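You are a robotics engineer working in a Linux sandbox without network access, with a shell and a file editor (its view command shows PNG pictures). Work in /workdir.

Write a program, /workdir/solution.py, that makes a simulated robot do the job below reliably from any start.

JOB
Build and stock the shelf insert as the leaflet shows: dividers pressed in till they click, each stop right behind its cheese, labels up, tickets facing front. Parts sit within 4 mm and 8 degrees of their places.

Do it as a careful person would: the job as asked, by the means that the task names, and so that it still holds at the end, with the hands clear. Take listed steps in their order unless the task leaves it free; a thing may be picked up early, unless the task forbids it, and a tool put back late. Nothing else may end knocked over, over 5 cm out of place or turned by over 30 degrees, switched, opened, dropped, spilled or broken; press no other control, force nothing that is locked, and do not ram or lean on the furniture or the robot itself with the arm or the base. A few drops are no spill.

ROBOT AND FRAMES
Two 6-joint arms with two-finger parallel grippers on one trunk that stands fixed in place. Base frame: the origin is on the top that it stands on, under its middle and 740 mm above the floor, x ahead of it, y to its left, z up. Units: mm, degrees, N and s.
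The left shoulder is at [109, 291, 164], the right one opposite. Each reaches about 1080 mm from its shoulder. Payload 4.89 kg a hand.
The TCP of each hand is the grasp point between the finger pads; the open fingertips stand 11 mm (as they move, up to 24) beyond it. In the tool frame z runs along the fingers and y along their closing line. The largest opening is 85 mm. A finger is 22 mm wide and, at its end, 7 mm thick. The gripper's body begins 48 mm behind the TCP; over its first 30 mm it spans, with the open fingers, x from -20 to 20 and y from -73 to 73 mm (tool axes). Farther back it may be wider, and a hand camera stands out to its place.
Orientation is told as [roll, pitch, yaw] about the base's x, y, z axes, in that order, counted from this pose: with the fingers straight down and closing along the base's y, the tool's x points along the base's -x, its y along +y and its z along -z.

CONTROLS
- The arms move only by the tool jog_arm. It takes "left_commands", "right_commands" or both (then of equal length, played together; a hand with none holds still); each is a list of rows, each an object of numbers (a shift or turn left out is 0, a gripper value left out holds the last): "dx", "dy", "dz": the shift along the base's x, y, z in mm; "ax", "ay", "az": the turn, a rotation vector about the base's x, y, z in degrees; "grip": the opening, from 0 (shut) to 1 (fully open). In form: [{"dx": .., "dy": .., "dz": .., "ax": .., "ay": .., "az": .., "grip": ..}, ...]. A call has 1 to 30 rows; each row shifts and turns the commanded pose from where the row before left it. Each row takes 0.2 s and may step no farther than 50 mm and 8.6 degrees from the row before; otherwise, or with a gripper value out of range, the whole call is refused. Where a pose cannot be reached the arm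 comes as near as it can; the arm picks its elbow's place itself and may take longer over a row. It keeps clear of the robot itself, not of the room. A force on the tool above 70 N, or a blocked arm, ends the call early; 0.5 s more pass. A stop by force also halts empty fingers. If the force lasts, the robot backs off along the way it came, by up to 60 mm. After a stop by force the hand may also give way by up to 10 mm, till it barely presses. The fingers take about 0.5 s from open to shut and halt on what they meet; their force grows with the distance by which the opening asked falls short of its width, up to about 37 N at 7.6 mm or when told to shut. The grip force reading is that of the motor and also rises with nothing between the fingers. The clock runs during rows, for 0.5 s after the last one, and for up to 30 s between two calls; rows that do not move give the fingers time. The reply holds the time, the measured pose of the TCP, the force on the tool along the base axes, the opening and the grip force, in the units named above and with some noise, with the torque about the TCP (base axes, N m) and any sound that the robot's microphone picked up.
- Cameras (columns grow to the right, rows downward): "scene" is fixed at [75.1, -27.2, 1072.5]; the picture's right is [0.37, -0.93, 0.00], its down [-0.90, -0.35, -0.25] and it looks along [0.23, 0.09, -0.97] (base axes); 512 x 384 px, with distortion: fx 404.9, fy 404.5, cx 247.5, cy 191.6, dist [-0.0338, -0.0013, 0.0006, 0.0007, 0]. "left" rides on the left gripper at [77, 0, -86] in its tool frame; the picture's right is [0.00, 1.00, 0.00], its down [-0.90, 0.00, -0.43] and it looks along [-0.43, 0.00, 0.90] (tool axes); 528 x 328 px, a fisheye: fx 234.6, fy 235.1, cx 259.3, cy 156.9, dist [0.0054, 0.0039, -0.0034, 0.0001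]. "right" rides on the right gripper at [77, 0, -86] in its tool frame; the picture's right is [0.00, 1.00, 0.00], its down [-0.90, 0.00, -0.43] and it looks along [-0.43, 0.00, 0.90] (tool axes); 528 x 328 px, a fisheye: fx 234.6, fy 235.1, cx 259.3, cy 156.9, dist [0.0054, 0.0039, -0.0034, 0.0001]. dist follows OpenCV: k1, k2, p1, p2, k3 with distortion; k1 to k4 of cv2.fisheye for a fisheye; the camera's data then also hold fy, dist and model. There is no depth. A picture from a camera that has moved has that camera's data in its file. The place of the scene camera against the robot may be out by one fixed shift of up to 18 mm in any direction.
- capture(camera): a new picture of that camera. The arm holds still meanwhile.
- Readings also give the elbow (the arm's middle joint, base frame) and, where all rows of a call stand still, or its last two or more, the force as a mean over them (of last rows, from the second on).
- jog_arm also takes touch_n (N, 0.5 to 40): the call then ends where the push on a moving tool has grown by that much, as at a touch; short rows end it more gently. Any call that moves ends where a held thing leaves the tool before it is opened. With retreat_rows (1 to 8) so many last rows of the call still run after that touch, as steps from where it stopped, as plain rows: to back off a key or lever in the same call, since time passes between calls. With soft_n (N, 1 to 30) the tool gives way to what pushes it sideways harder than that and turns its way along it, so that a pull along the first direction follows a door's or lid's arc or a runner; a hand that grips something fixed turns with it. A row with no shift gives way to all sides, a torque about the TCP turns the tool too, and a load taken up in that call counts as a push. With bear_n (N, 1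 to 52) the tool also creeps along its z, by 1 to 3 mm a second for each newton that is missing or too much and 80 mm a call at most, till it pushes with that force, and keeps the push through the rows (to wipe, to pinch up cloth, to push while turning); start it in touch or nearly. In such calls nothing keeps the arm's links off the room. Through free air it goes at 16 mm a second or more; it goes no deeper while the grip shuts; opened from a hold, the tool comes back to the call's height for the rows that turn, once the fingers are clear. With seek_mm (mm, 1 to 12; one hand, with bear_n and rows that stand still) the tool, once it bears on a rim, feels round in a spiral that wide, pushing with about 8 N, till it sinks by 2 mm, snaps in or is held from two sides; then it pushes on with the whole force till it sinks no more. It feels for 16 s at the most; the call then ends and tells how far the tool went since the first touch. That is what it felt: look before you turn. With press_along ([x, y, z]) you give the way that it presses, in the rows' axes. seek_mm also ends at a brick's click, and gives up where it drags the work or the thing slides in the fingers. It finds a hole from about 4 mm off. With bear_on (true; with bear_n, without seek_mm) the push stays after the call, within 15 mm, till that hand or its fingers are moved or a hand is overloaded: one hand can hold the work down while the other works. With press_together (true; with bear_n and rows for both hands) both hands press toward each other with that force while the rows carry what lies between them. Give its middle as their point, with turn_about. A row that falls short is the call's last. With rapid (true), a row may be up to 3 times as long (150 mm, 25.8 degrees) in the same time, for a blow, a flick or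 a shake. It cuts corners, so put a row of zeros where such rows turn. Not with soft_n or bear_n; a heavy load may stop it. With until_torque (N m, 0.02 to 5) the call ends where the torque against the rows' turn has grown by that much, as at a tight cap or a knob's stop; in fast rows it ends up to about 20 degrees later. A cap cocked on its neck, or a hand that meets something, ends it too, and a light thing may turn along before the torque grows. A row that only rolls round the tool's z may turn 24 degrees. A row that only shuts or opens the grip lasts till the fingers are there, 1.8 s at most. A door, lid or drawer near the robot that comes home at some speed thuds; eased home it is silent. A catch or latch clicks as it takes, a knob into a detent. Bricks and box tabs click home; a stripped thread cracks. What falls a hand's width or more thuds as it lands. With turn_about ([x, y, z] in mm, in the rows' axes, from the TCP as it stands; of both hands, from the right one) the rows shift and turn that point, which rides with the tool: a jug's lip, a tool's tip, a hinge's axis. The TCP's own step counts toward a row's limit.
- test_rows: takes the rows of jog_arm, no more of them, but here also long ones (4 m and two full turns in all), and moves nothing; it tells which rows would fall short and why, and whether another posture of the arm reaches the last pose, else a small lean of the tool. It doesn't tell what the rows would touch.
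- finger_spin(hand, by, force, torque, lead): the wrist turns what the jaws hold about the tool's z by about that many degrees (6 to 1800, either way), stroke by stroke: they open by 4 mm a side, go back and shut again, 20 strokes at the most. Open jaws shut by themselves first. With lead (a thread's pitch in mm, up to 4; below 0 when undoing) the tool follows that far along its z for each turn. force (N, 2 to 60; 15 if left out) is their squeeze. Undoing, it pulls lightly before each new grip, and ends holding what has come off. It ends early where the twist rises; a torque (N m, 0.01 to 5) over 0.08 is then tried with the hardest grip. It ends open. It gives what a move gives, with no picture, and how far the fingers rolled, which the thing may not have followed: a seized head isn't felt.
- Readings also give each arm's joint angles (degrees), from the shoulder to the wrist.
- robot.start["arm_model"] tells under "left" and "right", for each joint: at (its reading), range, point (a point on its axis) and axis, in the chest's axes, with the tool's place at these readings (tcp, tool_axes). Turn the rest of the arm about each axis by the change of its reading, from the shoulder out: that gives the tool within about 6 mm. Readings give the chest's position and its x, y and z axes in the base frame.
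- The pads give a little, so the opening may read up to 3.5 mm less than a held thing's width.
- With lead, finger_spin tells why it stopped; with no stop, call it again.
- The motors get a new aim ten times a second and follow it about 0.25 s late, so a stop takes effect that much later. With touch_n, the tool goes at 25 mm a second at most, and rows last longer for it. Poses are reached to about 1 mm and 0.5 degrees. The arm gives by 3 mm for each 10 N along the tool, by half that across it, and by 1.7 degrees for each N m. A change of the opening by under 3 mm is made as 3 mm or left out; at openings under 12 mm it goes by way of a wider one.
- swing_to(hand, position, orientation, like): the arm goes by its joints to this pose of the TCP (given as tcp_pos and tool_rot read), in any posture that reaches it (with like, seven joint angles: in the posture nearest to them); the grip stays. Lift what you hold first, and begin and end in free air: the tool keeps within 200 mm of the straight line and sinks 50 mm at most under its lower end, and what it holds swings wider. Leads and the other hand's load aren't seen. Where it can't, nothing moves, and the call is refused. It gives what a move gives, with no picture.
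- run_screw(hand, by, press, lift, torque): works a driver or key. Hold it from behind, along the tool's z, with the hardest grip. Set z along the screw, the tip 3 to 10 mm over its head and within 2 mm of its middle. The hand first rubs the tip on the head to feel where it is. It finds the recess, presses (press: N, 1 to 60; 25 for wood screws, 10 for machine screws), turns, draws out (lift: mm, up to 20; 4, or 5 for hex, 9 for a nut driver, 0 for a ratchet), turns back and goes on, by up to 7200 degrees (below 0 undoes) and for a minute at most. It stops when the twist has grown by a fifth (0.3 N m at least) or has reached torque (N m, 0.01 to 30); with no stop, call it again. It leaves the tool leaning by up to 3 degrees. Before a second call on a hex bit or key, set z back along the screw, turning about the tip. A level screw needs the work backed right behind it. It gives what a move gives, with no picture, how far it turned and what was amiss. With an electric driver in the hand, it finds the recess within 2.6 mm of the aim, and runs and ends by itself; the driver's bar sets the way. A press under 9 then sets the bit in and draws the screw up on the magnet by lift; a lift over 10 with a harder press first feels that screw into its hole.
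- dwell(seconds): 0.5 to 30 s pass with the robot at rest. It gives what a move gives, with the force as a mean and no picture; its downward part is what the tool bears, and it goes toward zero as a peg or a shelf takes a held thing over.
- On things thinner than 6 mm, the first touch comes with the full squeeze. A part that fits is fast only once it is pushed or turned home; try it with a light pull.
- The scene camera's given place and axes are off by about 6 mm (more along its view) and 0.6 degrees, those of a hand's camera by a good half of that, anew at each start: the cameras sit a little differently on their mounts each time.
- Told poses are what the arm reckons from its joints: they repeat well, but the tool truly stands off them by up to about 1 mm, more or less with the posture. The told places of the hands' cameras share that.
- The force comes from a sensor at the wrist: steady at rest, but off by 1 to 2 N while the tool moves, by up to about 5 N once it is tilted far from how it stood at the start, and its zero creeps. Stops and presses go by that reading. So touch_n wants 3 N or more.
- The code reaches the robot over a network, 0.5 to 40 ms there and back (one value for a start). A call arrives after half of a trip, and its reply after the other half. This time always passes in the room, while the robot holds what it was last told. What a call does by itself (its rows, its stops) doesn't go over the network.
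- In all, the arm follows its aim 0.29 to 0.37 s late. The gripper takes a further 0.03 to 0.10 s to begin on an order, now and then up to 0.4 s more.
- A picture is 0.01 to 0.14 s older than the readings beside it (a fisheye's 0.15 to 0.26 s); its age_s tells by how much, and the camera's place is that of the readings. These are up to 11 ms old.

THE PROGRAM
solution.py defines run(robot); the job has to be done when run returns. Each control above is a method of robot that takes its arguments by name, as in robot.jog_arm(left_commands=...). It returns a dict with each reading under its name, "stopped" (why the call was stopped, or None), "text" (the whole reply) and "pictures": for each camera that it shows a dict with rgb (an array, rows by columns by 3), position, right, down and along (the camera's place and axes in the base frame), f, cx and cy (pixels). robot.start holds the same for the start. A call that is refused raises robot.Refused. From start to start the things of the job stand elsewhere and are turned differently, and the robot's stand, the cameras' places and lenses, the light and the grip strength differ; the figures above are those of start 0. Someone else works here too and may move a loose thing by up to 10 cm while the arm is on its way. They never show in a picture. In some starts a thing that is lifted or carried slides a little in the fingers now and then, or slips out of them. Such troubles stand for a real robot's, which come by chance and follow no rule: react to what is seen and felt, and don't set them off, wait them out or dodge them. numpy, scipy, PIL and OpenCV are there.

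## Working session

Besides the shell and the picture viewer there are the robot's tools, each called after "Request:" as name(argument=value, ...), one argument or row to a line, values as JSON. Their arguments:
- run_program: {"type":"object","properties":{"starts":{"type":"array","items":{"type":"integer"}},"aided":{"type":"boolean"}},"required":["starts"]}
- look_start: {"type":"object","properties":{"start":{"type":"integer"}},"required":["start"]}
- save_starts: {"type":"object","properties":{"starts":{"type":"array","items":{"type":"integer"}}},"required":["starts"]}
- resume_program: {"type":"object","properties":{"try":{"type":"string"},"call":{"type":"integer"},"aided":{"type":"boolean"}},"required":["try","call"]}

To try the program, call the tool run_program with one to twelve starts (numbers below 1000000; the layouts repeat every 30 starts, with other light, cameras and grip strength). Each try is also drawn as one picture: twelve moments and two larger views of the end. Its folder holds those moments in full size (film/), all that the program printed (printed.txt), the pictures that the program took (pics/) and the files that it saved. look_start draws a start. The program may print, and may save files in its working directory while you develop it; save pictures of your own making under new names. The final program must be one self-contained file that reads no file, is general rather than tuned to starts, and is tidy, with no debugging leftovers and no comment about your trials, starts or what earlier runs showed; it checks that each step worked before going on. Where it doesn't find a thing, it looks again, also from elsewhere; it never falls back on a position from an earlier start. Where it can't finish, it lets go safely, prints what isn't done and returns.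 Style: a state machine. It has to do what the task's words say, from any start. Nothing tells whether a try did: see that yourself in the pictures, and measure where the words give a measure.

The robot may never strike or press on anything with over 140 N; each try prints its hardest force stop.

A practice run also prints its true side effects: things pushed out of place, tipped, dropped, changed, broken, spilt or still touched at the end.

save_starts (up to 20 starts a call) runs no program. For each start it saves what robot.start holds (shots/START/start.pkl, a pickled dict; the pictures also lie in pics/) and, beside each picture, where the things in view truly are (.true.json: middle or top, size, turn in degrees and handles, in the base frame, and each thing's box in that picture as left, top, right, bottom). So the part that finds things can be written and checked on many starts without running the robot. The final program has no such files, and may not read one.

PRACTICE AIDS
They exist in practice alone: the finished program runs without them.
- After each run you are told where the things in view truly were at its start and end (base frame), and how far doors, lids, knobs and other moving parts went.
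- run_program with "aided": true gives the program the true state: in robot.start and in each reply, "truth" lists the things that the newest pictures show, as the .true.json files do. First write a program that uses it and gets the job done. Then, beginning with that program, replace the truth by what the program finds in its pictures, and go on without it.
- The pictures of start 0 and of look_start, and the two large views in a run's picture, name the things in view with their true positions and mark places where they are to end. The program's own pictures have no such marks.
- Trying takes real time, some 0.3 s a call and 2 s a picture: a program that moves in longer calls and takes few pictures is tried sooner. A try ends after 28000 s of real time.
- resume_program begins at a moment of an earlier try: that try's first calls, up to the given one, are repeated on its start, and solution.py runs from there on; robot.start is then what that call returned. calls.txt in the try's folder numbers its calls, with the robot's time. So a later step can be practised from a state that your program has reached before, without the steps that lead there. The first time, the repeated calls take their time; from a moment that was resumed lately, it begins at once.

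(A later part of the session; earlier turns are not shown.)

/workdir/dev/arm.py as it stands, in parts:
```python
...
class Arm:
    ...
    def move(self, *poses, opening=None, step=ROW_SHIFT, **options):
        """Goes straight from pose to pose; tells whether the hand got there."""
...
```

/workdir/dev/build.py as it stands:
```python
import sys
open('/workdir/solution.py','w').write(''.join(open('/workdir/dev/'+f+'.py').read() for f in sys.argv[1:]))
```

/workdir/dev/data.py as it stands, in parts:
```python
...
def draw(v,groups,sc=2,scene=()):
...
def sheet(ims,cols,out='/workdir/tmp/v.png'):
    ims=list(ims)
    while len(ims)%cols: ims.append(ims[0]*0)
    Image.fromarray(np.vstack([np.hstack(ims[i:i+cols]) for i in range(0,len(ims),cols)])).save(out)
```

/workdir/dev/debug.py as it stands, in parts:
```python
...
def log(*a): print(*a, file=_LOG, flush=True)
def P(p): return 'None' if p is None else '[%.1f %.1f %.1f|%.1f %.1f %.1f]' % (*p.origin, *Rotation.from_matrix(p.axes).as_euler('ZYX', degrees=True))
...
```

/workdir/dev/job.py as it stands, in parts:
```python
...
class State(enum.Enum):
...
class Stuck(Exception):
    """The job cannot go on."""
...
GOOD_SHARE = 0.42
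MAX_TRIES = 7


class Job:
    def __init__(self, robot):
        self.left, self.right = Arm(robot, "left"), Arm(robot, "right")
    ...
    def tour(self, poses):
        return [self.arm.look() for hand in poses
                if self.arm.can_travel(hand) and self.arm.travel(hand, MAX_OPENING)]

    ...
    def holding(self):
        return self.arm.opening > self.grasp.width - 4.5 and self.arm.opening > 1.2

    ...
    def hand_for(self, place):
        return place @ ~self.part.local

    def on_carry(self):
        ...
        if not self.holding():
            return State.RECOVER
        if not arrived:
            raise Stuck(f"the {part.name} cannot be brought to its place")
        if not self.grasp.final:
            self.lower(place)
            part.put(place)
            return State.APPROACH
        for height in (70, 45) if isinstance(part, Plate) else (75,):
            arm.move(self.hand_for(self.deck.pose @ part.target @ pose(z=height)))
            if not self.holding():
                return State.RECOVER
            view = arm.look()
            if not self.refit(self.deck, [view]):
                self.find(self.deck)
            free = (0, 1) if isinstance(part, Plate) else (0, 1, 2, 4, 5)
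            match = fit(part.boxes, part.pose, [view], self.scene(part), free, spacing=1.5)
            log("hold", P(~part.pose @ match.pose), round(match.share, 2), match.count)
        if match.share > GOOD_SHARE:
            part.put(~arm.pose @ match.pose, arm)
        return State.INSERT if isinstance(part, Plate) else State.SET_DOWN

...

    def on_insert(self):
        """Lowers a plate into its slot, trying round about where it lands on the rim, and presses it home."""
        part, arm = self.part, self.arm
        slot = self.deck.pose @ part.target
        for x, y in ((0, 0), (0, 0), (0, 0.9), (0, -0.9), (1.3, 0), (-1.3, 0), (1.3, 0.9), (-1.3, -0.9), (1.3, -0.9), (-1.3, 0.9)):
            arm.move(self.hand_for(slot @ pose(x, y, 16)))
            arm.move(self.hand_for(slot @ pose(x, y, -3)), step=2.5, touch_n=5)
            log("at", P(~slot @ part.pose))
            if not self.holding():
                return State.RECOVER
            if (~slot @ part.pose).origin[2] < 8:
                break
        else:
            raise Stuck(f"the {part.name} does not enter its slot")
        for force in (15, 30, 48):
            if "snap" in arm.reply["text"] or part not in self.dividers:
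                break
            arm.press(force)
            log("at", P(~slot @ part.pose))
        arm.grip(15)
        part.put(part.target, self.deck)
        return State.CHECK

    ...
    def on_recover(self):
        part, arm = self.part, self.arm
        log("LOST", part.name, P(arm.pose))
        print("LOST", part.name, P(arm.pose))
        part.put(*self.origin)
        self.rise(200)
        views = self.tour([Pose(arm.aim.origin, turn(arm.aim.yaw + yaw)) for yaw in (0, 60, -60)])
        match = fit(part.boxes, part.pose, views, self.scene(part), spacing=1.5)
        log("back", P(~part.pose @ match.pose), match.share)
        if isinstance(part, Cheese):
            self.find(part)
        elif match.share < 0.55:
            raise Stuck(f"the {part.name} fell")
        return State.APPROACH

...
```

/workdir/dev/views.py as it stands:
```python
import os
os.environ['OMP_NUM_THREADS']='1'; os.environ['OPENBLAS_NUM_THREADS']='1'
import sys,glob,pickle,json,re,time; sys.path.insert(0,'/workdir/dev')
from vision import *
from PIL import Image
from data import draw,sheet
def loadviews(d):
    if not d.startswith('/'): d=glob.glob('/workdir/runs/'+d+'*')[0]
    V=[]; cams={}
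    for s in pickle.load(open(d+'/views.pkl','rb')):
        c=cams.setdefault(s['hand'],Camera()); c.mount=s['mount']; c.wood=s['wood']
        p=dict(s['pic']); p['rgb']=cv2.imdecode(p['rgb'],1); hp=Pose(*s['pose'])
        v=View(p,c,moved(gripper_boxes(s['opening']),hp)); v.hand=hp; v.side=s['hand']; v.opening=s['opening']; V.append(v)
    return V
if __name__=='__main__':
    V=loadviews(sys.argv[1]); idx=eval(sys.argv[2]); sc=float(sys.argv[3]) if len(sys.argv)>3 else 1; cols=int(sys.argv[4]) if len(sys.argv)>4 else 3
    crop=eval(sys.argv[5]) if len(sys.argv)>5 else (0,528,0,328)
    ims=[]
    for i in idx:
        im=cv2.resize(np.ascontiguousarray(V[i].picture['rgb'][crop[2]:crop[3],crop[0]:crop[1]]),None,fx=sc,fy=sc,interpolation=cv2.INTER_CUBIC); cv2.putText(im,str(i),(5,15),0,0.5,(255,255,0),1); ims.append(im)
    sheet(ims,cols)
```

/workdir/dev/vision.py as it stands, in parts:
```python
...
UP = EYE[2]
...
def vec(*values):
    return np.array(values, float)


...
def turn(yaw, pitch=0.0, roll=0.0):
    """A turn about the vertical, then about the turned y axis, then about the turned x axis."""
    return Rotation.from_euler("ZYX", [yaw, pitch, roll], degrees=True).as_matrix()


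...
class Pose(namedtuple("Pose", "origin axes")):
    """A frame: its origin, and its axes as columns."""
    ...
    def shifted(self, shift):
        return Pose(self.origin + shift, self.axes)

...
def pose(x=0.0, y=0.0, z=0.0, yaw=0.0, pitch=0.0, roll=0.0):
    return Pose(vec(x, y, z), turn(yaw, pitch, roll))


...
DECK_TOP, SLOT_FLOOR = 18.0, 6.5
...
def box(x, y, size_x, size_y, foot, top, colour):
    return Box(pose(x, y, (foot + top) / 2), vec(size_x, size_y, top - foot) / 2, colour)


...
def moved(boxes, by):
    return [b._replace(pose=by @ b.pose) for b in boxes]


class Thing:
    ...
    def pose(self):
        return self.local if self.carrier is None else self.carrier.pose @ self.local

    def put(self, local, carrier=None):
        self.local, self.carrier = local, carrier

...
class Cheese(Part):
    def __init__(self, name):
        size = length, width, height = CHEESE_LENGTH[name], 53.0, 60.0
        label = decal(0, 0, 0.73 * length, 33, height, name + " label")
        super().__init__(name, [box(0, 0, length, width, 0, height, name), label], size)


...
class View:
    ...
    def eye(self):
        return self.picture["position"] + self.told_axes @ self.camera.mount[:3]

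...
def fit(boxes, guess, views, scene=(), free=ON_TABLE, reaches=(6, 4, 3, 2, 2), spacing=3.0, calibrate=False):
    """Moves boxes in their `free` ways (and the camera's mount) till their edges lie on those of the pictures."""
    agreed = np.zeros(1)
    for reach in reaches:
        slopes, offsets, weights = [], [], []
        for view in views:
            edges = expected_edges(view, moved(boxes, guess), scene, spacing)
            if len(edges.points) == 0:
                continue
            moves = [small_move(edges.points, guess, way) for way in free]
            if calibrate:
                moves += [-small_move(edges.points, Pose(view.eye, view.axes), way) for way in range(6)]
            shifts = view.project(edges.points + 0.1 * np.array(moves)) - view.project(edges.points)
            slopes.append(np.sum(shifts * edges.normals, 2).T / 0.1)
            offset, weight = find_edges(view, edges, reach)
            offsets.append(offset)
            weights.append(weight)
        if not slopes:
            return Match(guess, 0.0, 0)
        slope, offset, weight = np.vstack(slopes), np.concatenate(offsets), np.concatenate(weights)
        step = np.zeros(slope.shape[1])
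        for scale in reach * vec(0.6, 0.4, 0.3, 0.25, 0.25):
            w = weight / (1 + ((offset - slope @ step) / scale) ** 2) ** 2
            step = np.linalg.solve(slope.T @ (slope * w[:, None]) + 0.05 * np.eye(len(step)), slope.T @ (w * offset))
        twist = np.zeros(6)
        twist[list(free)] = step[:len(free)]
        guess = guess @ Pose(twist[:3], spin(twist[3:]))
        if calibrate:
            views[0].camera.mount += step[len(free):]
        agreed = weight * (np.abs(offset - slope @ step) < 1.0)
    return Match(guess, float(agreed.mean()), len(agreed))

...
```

```bash
cd /workdir && grep -v '^   ' runs/011_start22/log.txt | cut -c1-110 | awk '/^## /{printf "\n%s",$0;next}{printf " ; %s",$0}' | sed 's/cpu [0-9]*//' | grep -v '^## \(choose\|grasp\)' | cut -c1-330 | head -64; grep -A22 -m1 'plan pesto right\|plan pesto left' runs/011_start22/log.txt | cut -c1-250
```

```text
## clear  
## survey   ; spot deck [341.4 -94.4 0.0|-0.0 0.0 0.0] 0.78 4153 ; calibrate [343.5 -90.3 0.0|0.0 0.0 0.0] 0.7354210925486238 [-2.44  1.93  0.5  -0.26  0.07 -0.14] ; spot leaflet [637.8 -196.7 0.0|5.4 0.0 0.0] 0.63 1561 ; spot divider rack [293.8 122.0 0.0|8.7 0.0 0.0] 0.7 1906 ; spot tag rack [475.9 197.9 0.0|17.9 0.0 0.0] 0.73
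## read   ; ranked [(0.6446017919767245, 0), (0.36502790614069075, 1), (0.3224539820976133, 5)] ['pesto', 'havarti', 'colb ; ranked [(0.7330535833081929, 3), (0.2743072241934056, 1), (0.25476156546587153, 2)] ['havarti ticket', 'colby 
## approach divider  ; plan divider right [302.4 65.6 51.0|8.7 0.0 0.0] True ; refit divider rack [-0.2 0.8 0.0|0.1 0.0 0.0] 0.68 427 ; refit divider rack [0.3 -0.2 0.0|-0.4 0.0 0.0] 0.5 394
## carry divider  ; refit deck [0.6 1.6 0.0|-0.1 0.0 0.0] 0.55 991 ; hold [0.7 -0.3 0.0|0.0 0.0 0.0] 0.98 99 ; refit deck [-0.3 0.2 0.0|-0.0 0.0 0.0] 0.52 994 ; hold [0.2 -0.5 0.0|0.0 0.0 0.0] 0.92 111
## insert divider  ; at [0.3 0.5 11.5|0.2 -0.0 -0.1] ; at [0.5 -0.2 11.4|0.2 -0.1 -0.1] ; at [-0.1 0.7 11.7|-0.3 0.3 0.1] ; at [-0.7 -1.2 1.5|0.2 -0.1 -0.1] ; at [-0.6 -1.2 0.4|0.2 -0.0 -0.1]
## check divider  ; refit deck [-0.0 -0.5 0.0|-0.0 0.0 0.0] 0.52 1113 ; check divider [-2.4 -0.9 0.0|-0.2 0.0 0.0] 0.58 180
## approach divider  ; plan divider right [296.6 103.9 51.0|8.3 0.0 0.0] True ; refit divider rack [-0.1 0.2 0.0|-0.0 0.0 0.0] 0.75 353 ; refit divider rack [0.1 -0.2 0.0|0.2 0.0 0.0] 0.6 385
## carry divider  ; refit deck [-0.9 -0.6 0.0|0.1 0.0 0.0] 0.58 1010 ; hold [0.4 -0.3 -0.0|0.0 0.0 0.0] 0.99 99 ; refit deck [0.9 -0.2 0.0|-0.1 0.0 0.0] 0.5 953 ; hold [0.3 -0.5 0.0|0.0 0.0 0.0] 0.97 109
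## insert divider  ; at [0.0 -0.2 1.6|-0.1 -0.1 0.1] ; at [0.2 0.1 1.2|-0.1 -0.1 0.1] ; at [0.1 0.0 -1.0|-0.1 -0.2 0.0]
## check divider  ; refit deck [-0.0 0.0 0.0|-0.0 0.0 0.0] 0.53 1055 ; check divider [-2.6 0.4 0.0|-0.4 0.0 0.0] 0.68 204
## approach divider  ; plan divider right [291.0 141.4 51.0|8.5 0.0 0.0] True ; refit divider rack [-0.3 -0.4 0.0|-0.1 0.0 0.0] 0.76 315 ; refit divider rack [0.3 0.2 0.0|-0.0 0.0 0.0] 0.73 300
## carry divider  ; refit deck [-0.1 -0.5 0.0|0.2 0.0 0.0] 0.61 1074 ; hold [0.4 -0.4 0.0|0.0 0.0 0.0] 0.98 99 ; refit deck [0.1 -0.3 0.0|-0.1 0.0 0.0] 0.53 1013 ; hold [0.1 -0.5 0.0|0.0 0.0 0.0] 0.97 106
## insert divider  ; at [-0.1 0.7 1.6|0.0 0.1 0.0] ; at [-0.5 0.8 0.6|0.1 0.2 -0.0]
## check divider  ; refit deck [-0.1 0.4 0.0|-0.1 0.0 0.0] 0.6 1153 ; check divider [-2.0 0.6 0.0|-0.2 0.0 0.0] 0.67 204
## approach divider  ; plan divider right [285.5 178.7 51.0|8.4 0.0 0.0] True ; refit divider rack [-0.2 -0.1 0.0|0.1 0.0 0.0] 0.72 260 ; refit divider rack [0.2 0.2 0.0|0.0 0.0 0.0] 0.65 239
## carry divider  ; refit deck [-0.0 -0.7 0.0|0.1 0.0 0.0] 0.65 1127 ; hold [0.3 -0.4 0.0|0.0 0.0 0.0] 0.99 111 ; refit deck [0.1 -0.1 0.0|-0.0 0.0 0.0] 0.63 1060 ; hold [0.1 -0.4 -0.0|0.0 0.0 0.0] 0.95 110
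## insert divider  ; at [-0.4 0.7 1.8|0.1 0.2 0.0] ; at [-0.6 0.7 0.6|0.1 0.2 0.0]
## check divider  ; refit deck [0.2 0.4 0.0|0.0 0.0 0.0] 0.57 1209 ; check divider [-2.3 0.1 0.0|0.2 0.0 0.0] 0.63 204
## approach stop  ; calibrate [344.0 -88.9 0.0|0.1 0.0 0.0] 0.9020228292623576 [-3.24  0.12 -1.9  -0.11 -0.02 -0.73] ; plan stop left [521.5 141.2 73.0|-72.1 0.0 0.0] True ; refit tag rack [-0.3 1.5 0.0|0.3 0.0 0.0] 0.86 510 ; refit tag rack [0.3 0.1 0.0|-0.1 0.0 0.0] 0.79 471
## carry stop  ; refit deck [0.0 0.2 0.0|0.0 0.0 0.0] 0.84 952 ; hold [0.7 0.8 -0.0|0.0 0.0 0.0] 0.6 136 ; refit deck [-0.1 -0.2 0.0|-0.0 0.0 0.0] 0.77 923 ; hold [0.4 0.7 0.0|0.0 0.0 0.0] 0.3 137
## insert stop  ; at [0.2 -0.1 0.6|-0.4 -0.1 0.0]
## check stop  ; refit deck [-0.3 0.1 0.0|-0.1 0.0 0.0] 0.85 1002 ; check stop [1.1 -0.2 0.0|-0.9 0.0 0.0] 0.87 220
## approach stop  ; plan stop left [500.0 207.5 73.0|-71.9 0.0 0.0] True ; refit tag rack [-0.8 0.6 0.0|-0.3 0.0 0.0] 0.83 438 ; refit tag rack [0.3 -0.1 0.0|-0.1 0.0 0.0] 0.78 502
## carry stop  ; refit deck [0.1 -0.1 0.0|0.1 0.0 0.0] 0.87 1053 ; hold [20.2 0.9 -0.0|0.0 0.0 0.0] 0.78 57 ; refit deck [0.1 -0.2 0.0|0.1 0.0 0.0] 0.87 974 ; hold [-0.5 0.2 -0.0|0.0 0.0 0.0] 0.61 145
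## insert stop  ; at [-0.1 0.0 4.1|-0.0 -0.2 -0.0]
## check stop  ; refit deck [-0.2 0.0 0.0|-0.1 0.0 0.0] 0.88 1189 ; check stop [-0.2 -0.1 0.0|-0.3 0.0 0.0] 0.91 213
## approach stop  ; plan stop left [478.6 272.4 73.0|-72.2 0.0 0.0] True ; refit tag rack [0.3 -0.9 0.0|0.5 0.0 0.0] 0.79 403 ; refit tag rack [-0.1 0.4 0.0|-0.3 0.0 0.0] 0.71 370
## carry stop  ; refit deck [-0.2 0.2 0.0|0.1 0.0 0.0] 0.84 734 ; hold [0.6 -0.9 0.0|0.0 0.0 0.0] 0.62 84 ; refit deck [0.1 0.2 0.0|0.0 0.0 0.0] 0.79 675 ; hold [0.6 -0.4 0.0|0.0 0.0 0.0] 0.84 140
## insert stop  ; at [-0.2 0.2 0.5|-0.0 0.2 0.1]
## check stop  ; refit deck [-0.0 -0.2 0.0|-0.1 0.0 0.0] 0.84 898 ; check stop [-1.4 -0.0 0.0|-0.2 0.0 0.0] 0.96 206
## approach pesto ticket  ; plan pesto ticket left [429.3 256.0 52.0|-72.1 0.0 0.0] True ; refit tag rack [-0.8 -0.0 0.0|0.1 0.0 0.0] 0.87 362 ; refit tag rack [0.0 -0.2 0.0|-0.2 0.0 0.0] 0.79 279
## carry pesto ticket  ; refit deck [-0.3 0.1 0.0|0.0 0.0 0.0] 0.79 1094 ; hold [-1.6 -0.2 0.0|0.0 0.0 0.0] 0.96 79 ; refit deck [0.2 -0.1 0.0|0.1 0.0 0.0] 0.76 975 ; hold [-1.3 -0.3 0.0|0.0 0.0 0.0] 0.95 78
## insert pesto ticket  ; at [0.1 -0.3 16.2|-0.3 0.0 0.0] ; at [0.3 -0.3 16.2|0.2 0.0 -0.0] ; at [0.2 1.0 16.1|-0.3 0.0 0.0] ; at [-0.3 -0.5 16.0|0.2 -0.1 0.1] ; at [1.7 -0.1 16.2|0.2 -0.1 0.1] ; at [-1.5 -0.0 5.1|-0.3 0.1 -0.4]
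## check pesto ticket  ; refit deck [-0.2 0.0 0.0|-0.0 0.0 0.0] 0.77 1145 ; check pesto ticket [-0.0 0.2 0.0|-0.6 0.0 0.0] 0.95 133
## approach havarti ticket  ; plan havarti ticket left [470.4 126.1 52.0|-72.2 0.0 0.0] True ; refit tag rack [-0.1 0.2 0.0|0.5 0.0 0.0] 0.82 238 ; refit tag rack [0.2 0.4 0.0|-0.3 0.0 0.0] 0.92 226
## carry havarti ticket  ; refit deck [0.0 0.1 0.0|-0.1 0.0 0.0] 0.79 1115 ; hold [0.7 -0.1 -0.0|0.0 0.0 0.0] 0.89 76 ; refit deck [-0.1 -0.2 0.0|-0.0 0.0 0.0] 0.76 976 ; hold [0.6 -0.4 -0.0|0.0 0.0 0.0] 0.96 77
## insert havarti ticket  ; at [0.0 -0.6 11.5|0.1 0.0 0.1] ; at [0.4 0.3 0.6|-0.3 0.0 0.1]
## check havarti ticket  ; refit deck [0.2 0.2 0.0|0.2 0.0 0.0] 0.81 1188 ; check havarti ticket [0.2 0.3 0.0|-0.4 0.0 0.0] 0.92 132
## approach colby ticket  ; plan colby ticket left [449.5 191.4 52.0|-72.0 0.0 0.0] True ; refit tag rack [-0.6 0.3 0.0|0.0 0.0 0.0] 0.78 218 ; refit tag rack [-0.0 0.0 0.0|-0.0 0.0 0.0] 0.95 202
## carry colby ticket  ; refit deck [-0.4 -0.0 0.0|-0.2 0.0 0.0] 0.8 773 ; hold [-0.1 -0.7 0.0|0.0 0.0 0.0] 0.97 75 ; refit deck [0.4 0.2 0.0|0.0 0.0 0.0] 0.77 647 ; hold [-0.1 -0.1 0.0|0.0 0.0 0.0] 0.98 78
## insert colby ticket  ; at [0.1 0.4 0.5|-0.1 -0.1 0.1]
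## check colby ticket  ; refit deck [0.4 -0.1 0.0|0.0 0.0 0.0] 0.76 963 ; check colby ticket [0.8 0.0 0.0|-0.8 0.0 0.0] 0.99 132
## approach pesto  ; plan pesto right [441.3 -496.2 61.1|-30.7 0.0 0.0] True ; refit pesto [-0.3 -0.4 0.0|-0.5 0.0 0.0] 0.4 168 ; spot pesto [440.7 -495.9 0.0|148.0 0.0 0.0] 0.6 702
## approach pesto  ; plan pesto right [440.7 -495.9 61.1|-32.0 0.0 0.0] True ; refit pesto [-0.3 -0.3 0.0|0.2 0.0 0.0] 0.38 168 ; spot pesto [440.7 -495.9 0.0|148.2 0.0 0.0] 0.57 702
## approach pesto  ; plan pesto right [440.7 -495.9 61.1|-31.8 0.0 0.0] True ; refit pesto [-0.5 -0.3 0.0|0.5 0.0 0.0] 0.43 168 ; refit pesto [-0.4 0.1 0.0|0.2 0.0 0.0] 0.35 168 ; spot pesto [440.6 -495.9 0.0|146.8 0.0 0.0] 0.61 701
## approach pesto  ; plan pesto right [440.6 -495.9 61.1|-33.2 0.0 0.0] True ; refit pesto [-0.3 -0.3 0.0|1.1 0.0 0.0] 0.33 168 ; spot pesto [440.5 -495.8 0.0|147.3 0.0 0.0] 0.62 701
## approach pesto  ; plan pesto right [440.5 -495.8 61.1|-32.7 0.0 0.0] True ; refit pesto [-1.1 -0.7 0.0|0.9 0.0 0.0] 0.4 168 ; spot pesto [440.8 -495.9 0.0|148.4 0.0 0.0] 0.57 702
## approach pesto  ; plan pesto right [440.8 -495.9 61.1|-31.6 0.0 0.0] True ; refit pesto [-0.1 -0.6 0.0|1.1 0.0 0.0] 0.37 168 ; spot pesto [440.7 -495.7 0.0|147.7 0.0 0.0] 0.61 702
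## approach pesto  ; plan pesto right [440.7 -495.7 61.1|-32.3 0.0 0.0] True ; refit pesto [-0.3 -0.6 0.0|1.6 0.0 0.0] 0.38 168 ; spot pesto [440.8 -495.8 0.0|147.9 0.0 0.0] 0.58 702
## approach pesto 
## stow pesto 
plan pesto right [441.3 -496.2 61.1|-30.7 0.0 0.0] True
   jog r 14  [440.6 -496.3 164.1|-30.7 -0.2 0.2] w 71.3 0.0 F [0.1, 0.3, -0.3] t 425.3 
   jog r 3  [440.9 -496.6 130.3|-30.7 -0.2 0.2] w 71.3 0.1 F [0.2, 0.1, 0.1] t 426.6 
   look 62 r
refit pesto [-0.3 -0.4 0.0|-0.5 0.0 0.0] 0.4 168
   jog r 3  [440.8 -496.4 164.1|-30.7 -0.2 0.2] w 71.3 0.1 F [0.4, -0.3, -0.3] t 427.9 
   jog r 6  [436.1 -476.7 289.1|-30.7 -0.2 0.2] w 85.1 0.1 F [0.1, -0.4, -0.5] t 429.8 
   look 63 r
   jog r 10  [422.2 -418.8 288.6|19.4 -0.2 0.4] w 85.1 0.0 F [0.3, -0.4, -0.3] t 432.5 
   look 64 r
   jog r 16  [422.3 -418.8 289.1|-80.7 0.0 0.3] w 85.1 0.1 F [0.3, -0.9, -0.3] t 436.4 
   look 65 r
   jog r 10  [406.3 -351.0 288.6|-30.8 0.0 0.2] w 85.1 0.0 F [0.0, -0.6, -0.5] t 439.1 
   look 66 r
spot pesto [440.7 -495.9 0.0|148.0 0.0 0.0] 0.6 702
## approach pesto cpu 29
plan pesto right [440.7 -495.9 61.1|-32.0 0.0 0.0] True
   jog r 7  [440.3 -496.2 164.2|-31.7 -0.2 0.4] w 71.3 0.0 F [-0.2, -0.1, 0.2] t 442.1 
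   jog r 3  [440.5 -496.4 130.2|-32.2 0.0 0.4] w 71.3 0.1 F [0.0, -0.2, 0.5] t 443.4 
   look 67 r
refit pesto [-0.3 -0.3 0.0|0.2 0.0 0.0] 0.38 168
   jog r 3  [440.2 -496.3 164.4|-32.2 0.0 0.4] w 71.3 0.1 F [0.1, 0.0, -0.4] t 444.7 
   jog r 6  [435.9 -476.5 289.0|-32.2 0.0 0.4] w 85.1 0.1 F [0.0, 0.1, -0.2] t 446.6 
```

```bash
cd /workdir && grep -B9 -A12 'LOST' runs/011_start10/log.txt | cut -c1-250; grep 'heard\|left the tool' runs/011_start10/log.txt | cut -c1-200
```

```text
refit tag rack [0.2 0.2 0.0|0.0 0.0 0.0] 0.64 399
## grasp stop cpu 23
   jog l 3  [533.7 146.8 101.1|-71.5 0.1 -0.2] w 20.9 0.0 F [-0.2, -0.1, -0.1] t 238.9 
   jog l 3 {'touch_n': 8} [533.7 146.7 73.2|-71.5 0.1 -0.2] w 20.9 0.0 F [0.1, -0.1, -0.3] t 241.1 
   jog l 3  [533.7 146.7 73.3|-71.5 0.1 -0.2] w 6.0 35.3 F [0.2, 0.3, 0.4] t 242.5 
## carry stop cpu 23
   jog l 5  [533.2 147.0 165.0|-71.5 0.0 -0.1] w 6.0 35.1 F [-0.4, -0.3, -0.6] t 244.1 
   jog l 11  [397.2 -141.1 165.7|-90.4 0.4 0.1] w 0.0 29.6 F [-0.4, 0.0, -0.3] t 246.4 heard: thud / stopped in row 10 (left hand): the held thing left the tool; the commanded pose is now the measured one
## recover stop cpu 23
LOST stop [397.2 -141.1 165.7|-90.4 0.4 0.1]
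   jog l 3  [397.0 -141.4 200.2|-90.4 0.4 0.0] w 0.0 29.7 F [-0.4, 0.1, -0.6] t 247.6 
   jog l 3  [396.8 -141.5 200.0|-90.4 0.3 0.0] w 84.8 0.1 F [-0.4, -0.1, -0.2] t 248.9 
   look 39 l
   jog l 11  [396.7 -141.6 199.9|-30.3 0.0 0.2] w 84.8 0.1 F [0.1, 0.0, -0.4] t 251.7 
   look 40 l
   jog l 19  [396.6 -141.7 199.3|-150.5 0.0 0.1] w 84.8 0.0 F [0.0, -0.3, -0.7] t 256.2 
   look 41 l
back [3.4 -0.5 0.0|0.5 0.0 0.0] 0.2092610121104009
## stow stop cpu 24
   jog l 5  [396.7 -141.7 300.0|-150.4 0.0 0.1] w 84.8 0.0 F [-0.6, 0.5, -0.3] t 257.9 
   jog r 4 {'bear_n': 15} [354.7 -235.6 51.5|0.0 0.5 -0.2] w 4.1 32.8 F [-3.7, -1.9, 15.1] t 76.7 heard: snap
   jog r 4 {'bear_n': 15} [353.9 -171.6 51.8|0.1 -0.5 -0.0] w 4.1 32.7 F [-4.0, -2.1, 11.7] t 103.9 heard: snap
   jog r 4 {'bear_n': 15} [353.6 -107.9 52.4|0.1 -0.1 0.1] w 4.1 33.3 F [-3.5, -0.4, 14.1] t 130.7 heard: snap
   jog r 10 {'touch_n': 5} [354.1 -44.6 52.4|-0.1 0.2 -0.1] w 4.1 33.0 F [-1.7, 0.4, -2.2] t 156.1 heard: snap / stopped in row 8 (right hand): the force on the tool changed by as much as was asked; t
   jog l 11  [397.2 -141.1 165.7|-90.4 0.4 0.1] w 0.0 29.6 F [-0.4, 0.0, -0.3] t 246.4 heard: thud / stopped in row 10 (left hand): the held thing left the tool; the commanded pose is now the measured
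```

```bash
cd /workdir/dev && cat > t8.py <<'E'
from views import *
V=loadviews('011_start22'); c=Cheese('pesto'); ims=[]
for i in (62,):
    m=fit(c.boxes,pose(440.7,-495.9,0,148),[V[i]]); print(m.share); ims.append(draw(V[i],[moved(c.boxes,m.pose)],3)[150:700,500:1100])
L=open('/workdir/runs/011_start22/log.txt').read().split('\n')
for k,l in enumerate(L):
    if l.startswith('hold') : print(L[k-2].strip(),l[:18],end=' | ')
def crop(v,x=160): return cv2.resize(np.ascontiguousarray(v.picture['rgb'][40:315,x:x+200]),None,fx=2,fy=2,interpolation=cv2.INTER_CUBIC)
ims[0]=ims[0][:,100:500]
for i in (35,39,40): ims.append(crop(V[i]))
for i in (45,50,55): ims.append(crop(V[i]))
V=loadviews('011_start10'); ims.append(crop(V[39],200))
sheet(ims,4)
E
python3 t8.py
```

```text
0.38448045090652355
look 9 r hold [0.7 -0.3 0.0 | look 10 r hold [0.2 -0.5 0.0 | look 14 r hold [0.4 -0.3 -0. | look 15 r hold [0.3 -0.5 0.0 | look 19 r hold [0.4 -0.4 0.0 | look 20 r hold [0.1 -0.5 0.0 | look 24 r hold [0.3 -0.4 0.0 | look 25 r hold [0.1 -0.4 -0. | look 34 l hold [0.7 0.8 -0.0 | look 35 l hold [0.4 0.7 0.0| | look 39 l hold [20.2 0.9 -0. | look 40 l hold [-0.5 0.2 -0. | look 44 l hold [0.6 -0.9 0.0 | look 45 l hold [0.6 -0.4 0.0 | look 49 l hold [-1.6 -0.2 0. | look 50 l hold [-1.3 -0.3 0. | look 54 l hold [0.7 -0.1 -0. | look 55 l hold [0.6 -0.4 -0. | look 59 l hold [-0.1 -0.7 0. | look 60 l hold [-0.1 -0.1 0. | 
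```

View /workdir/tmp/v.png

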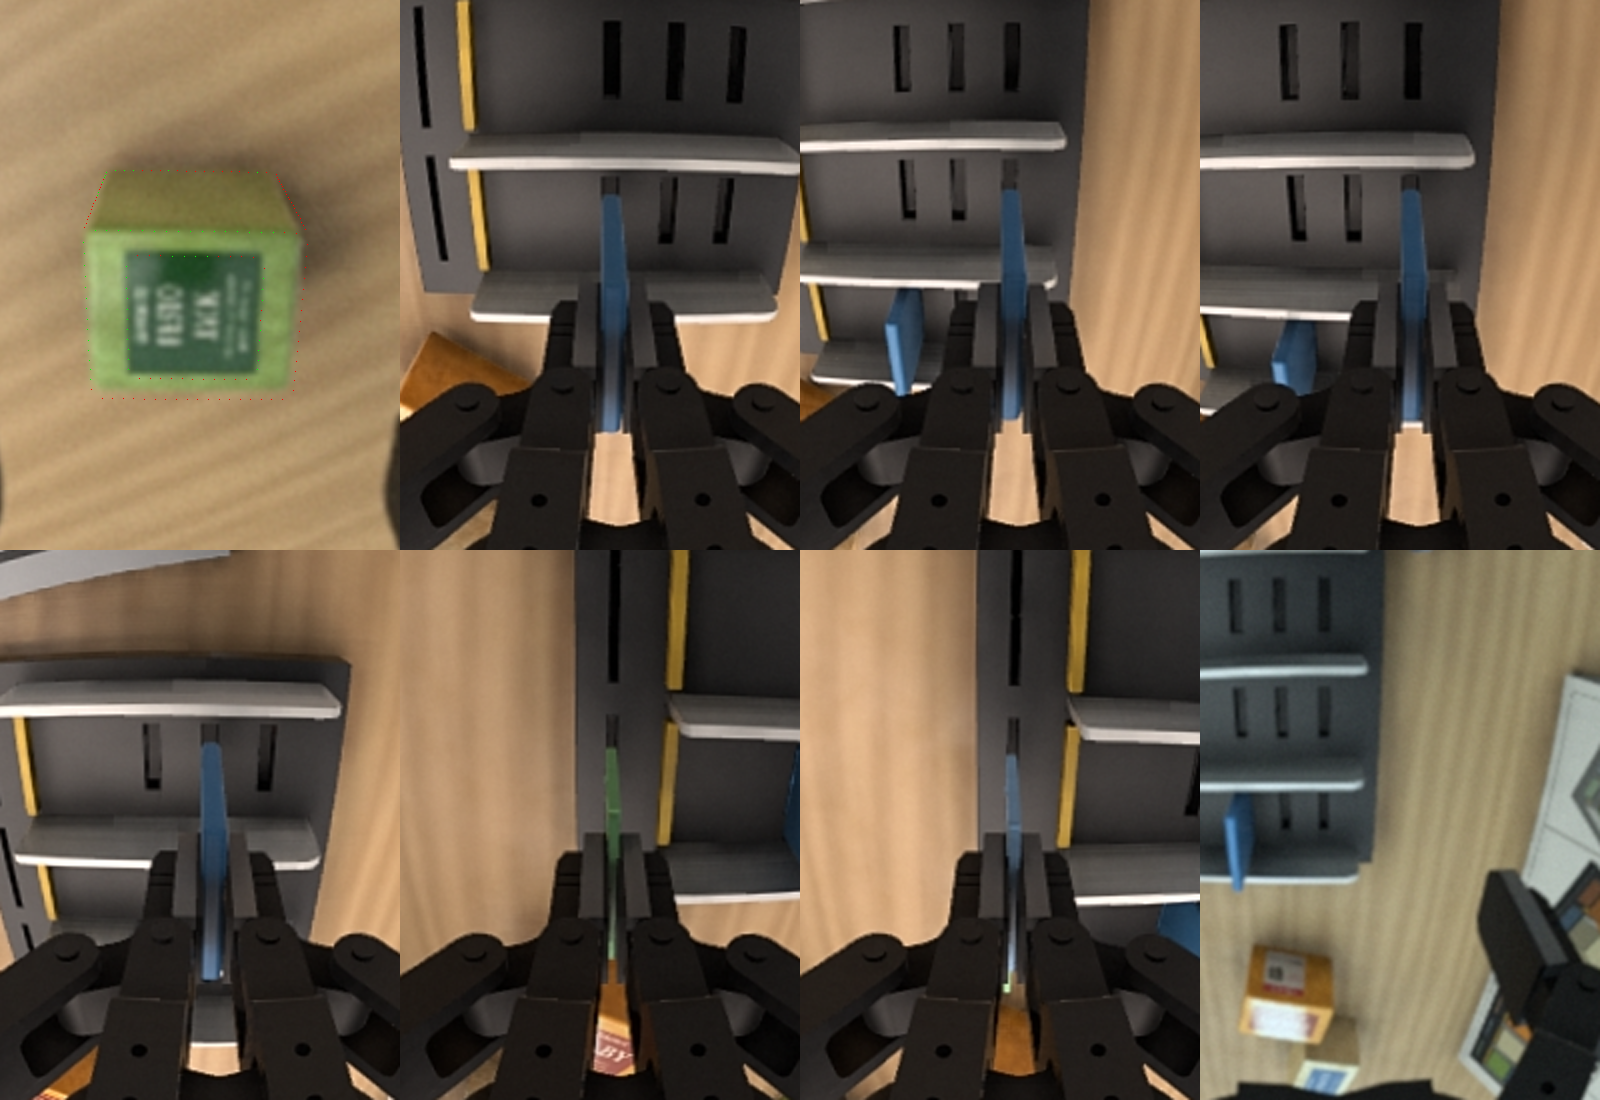

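```bash
cd /workdir/dev && python3 - <<'E'
s=open('vision.py').read()
s=s.replace("[box(0, 0, length, width, 0, height, name), label]","[box(0, 0, length - 2, width - 2, 0, height, name), label]")
s=s.replace("slopes, offsets, weights = [], [], []","slopes, offsets, weights, slacks = [], [], [], []")
s=s.replace('''            weights.append(weight)
''','''            weights.append(weight)
            slacks.append(0.6 + 0.5 * view.picture["f"] / np.linalg.norm(edges.points - view.eye, axis=1))
''')
s=s.replace('''        slope, offset, weight = np.vstack(slopes), np.concatenate(offsets), np.concatenate(weights)
''','''        slope, offset, weight, slack = map(np.concatenate, (slopes, offsets, weights, slacks))
''')
s=s.replace("for scale in reach * vec(0.6, 0.4, 0.3, 0.25, 0.25):\n            w = weight / (1 + ((offset - slope @ step) / scale) ** 2) ** 2","for scale in reach * vec(0.6, 0.45, 0.35, 0.35):\n            w = weight / (1 + ((offset - slope @ step) / (scale * slack)) ** 2) ** 2")
s=s.replace("< 1.0)\n    return Match","< slack)\n    return Match")
s=s.replace("+ 0.05 * np.eye(len(step))","+ 0.3 * np.eye(len(step))")
open('vision.py','w').write(s)
s=open('job.py').read()
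s=s.replace("for height in (70, 45) if isinstance(part, Plate) else (75,):","for height in (60,) if isinstance(part, Plate) else (75,):")
s=s.replace("free = (0, 1) if","free = (1,) if")
a=s.index("        for x, y in ((0, 0), (0, 0)"); b=s.index("        for force in (15")
s=s[:a]+'''        for attempt, (x, y) in enumerate(PECKS):
            if attempt == 1:
                self.feel(slot @ pose(0, -7, SLOT_DEPTH), 16)
                part.put(part.local.shifted(-UP * ((~slot @ part.pose).origin[2] - SLOT_DEPTH)), arm)
                log("foot", P(part.local))
            self.feel(slot @ pose(x, y), SLOT_DEPTH + (4 if attempt else 12))
            log("at", P(~slot @ part.pose))
            if not self.holding():
                return State.RECOVER
            if (~slot @ part.pose).origin[2] < SLOT_DEPTH - 3:
                break
        else:
            raise Stuck(f"the {part.name} does not enter its slot")
'''+s[b:]
s=s.replace('''    def on_insert(self):''','''    def feel(self, place, height):
        """Lifts the held part to a height over a place, then lowers it there till it touches."""
        arm, above = self.arm, self.hand_for(place.shifted(height * UP))
        arm.move(arm.aim.shifted(UP * max(0, above.origin[2] - arm.aim.origin[2])), above)
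        arm.move(self.hand_for(place.shifted(-3 * UP)), step=2.5, touch_n=5)

    def on_insert(self):''')
s=s.replace("MAX_TRIES = 7\n","""MAX_TRIES = 7
SLOT_DEPTH = DECK_TOP - SLOT_FLOOR
PECKS = [(0, 0), (0, 0), (0, -0.9), (0, 0.9), (1.4, 0), (-1.4, 0), (1.4, 0.9), (-1.4, -0.9), (1.4, -0.9), (-1.4, 0.9),
         (0, -1.7), (0, 1.7), (2.8, 0), (-2.8, 0)]
""")
s=s.replace('''        views = self.tour([Pose(arm.aim.origin, turn(arm.aim.yaw + yaw)) for yaw in (0, 60, -60)])
''','''        a, b = part.pose.origin * vec(1, 1, 0), arm.aim.origin * vec(1, 1, 0)
        views = self.tour([Pose(a + f * (b - a) + 240 * UP, turn(arm.aim.yaw + yaw)) for f, yaw in ((1, 0), (0.66, 60), (0.33, -40), (0, 0))])
''')
open('job.py','w').write(s)
E
python3 build.py vision arm job debug
cat > lg.sh <<'E'
#!/bin/bash
# compact log: lg.sh RUN
grep -v '^   ' /workdir/runs/$1*/log.txt | cut -c1-110 | awk '/^## /{printf "\n%s",$0;next}{printf " ; %s",$0}' | sed 's/cpu [0-9]*//; s/ 0.0 0.0\]/]/g; s/ 0.0|/|/g' | grep -v '^## \(choose\|grasp\)' | cut -c1-${2:-260}
E
chmod +x lg.sh
```

```text
(no output)
```

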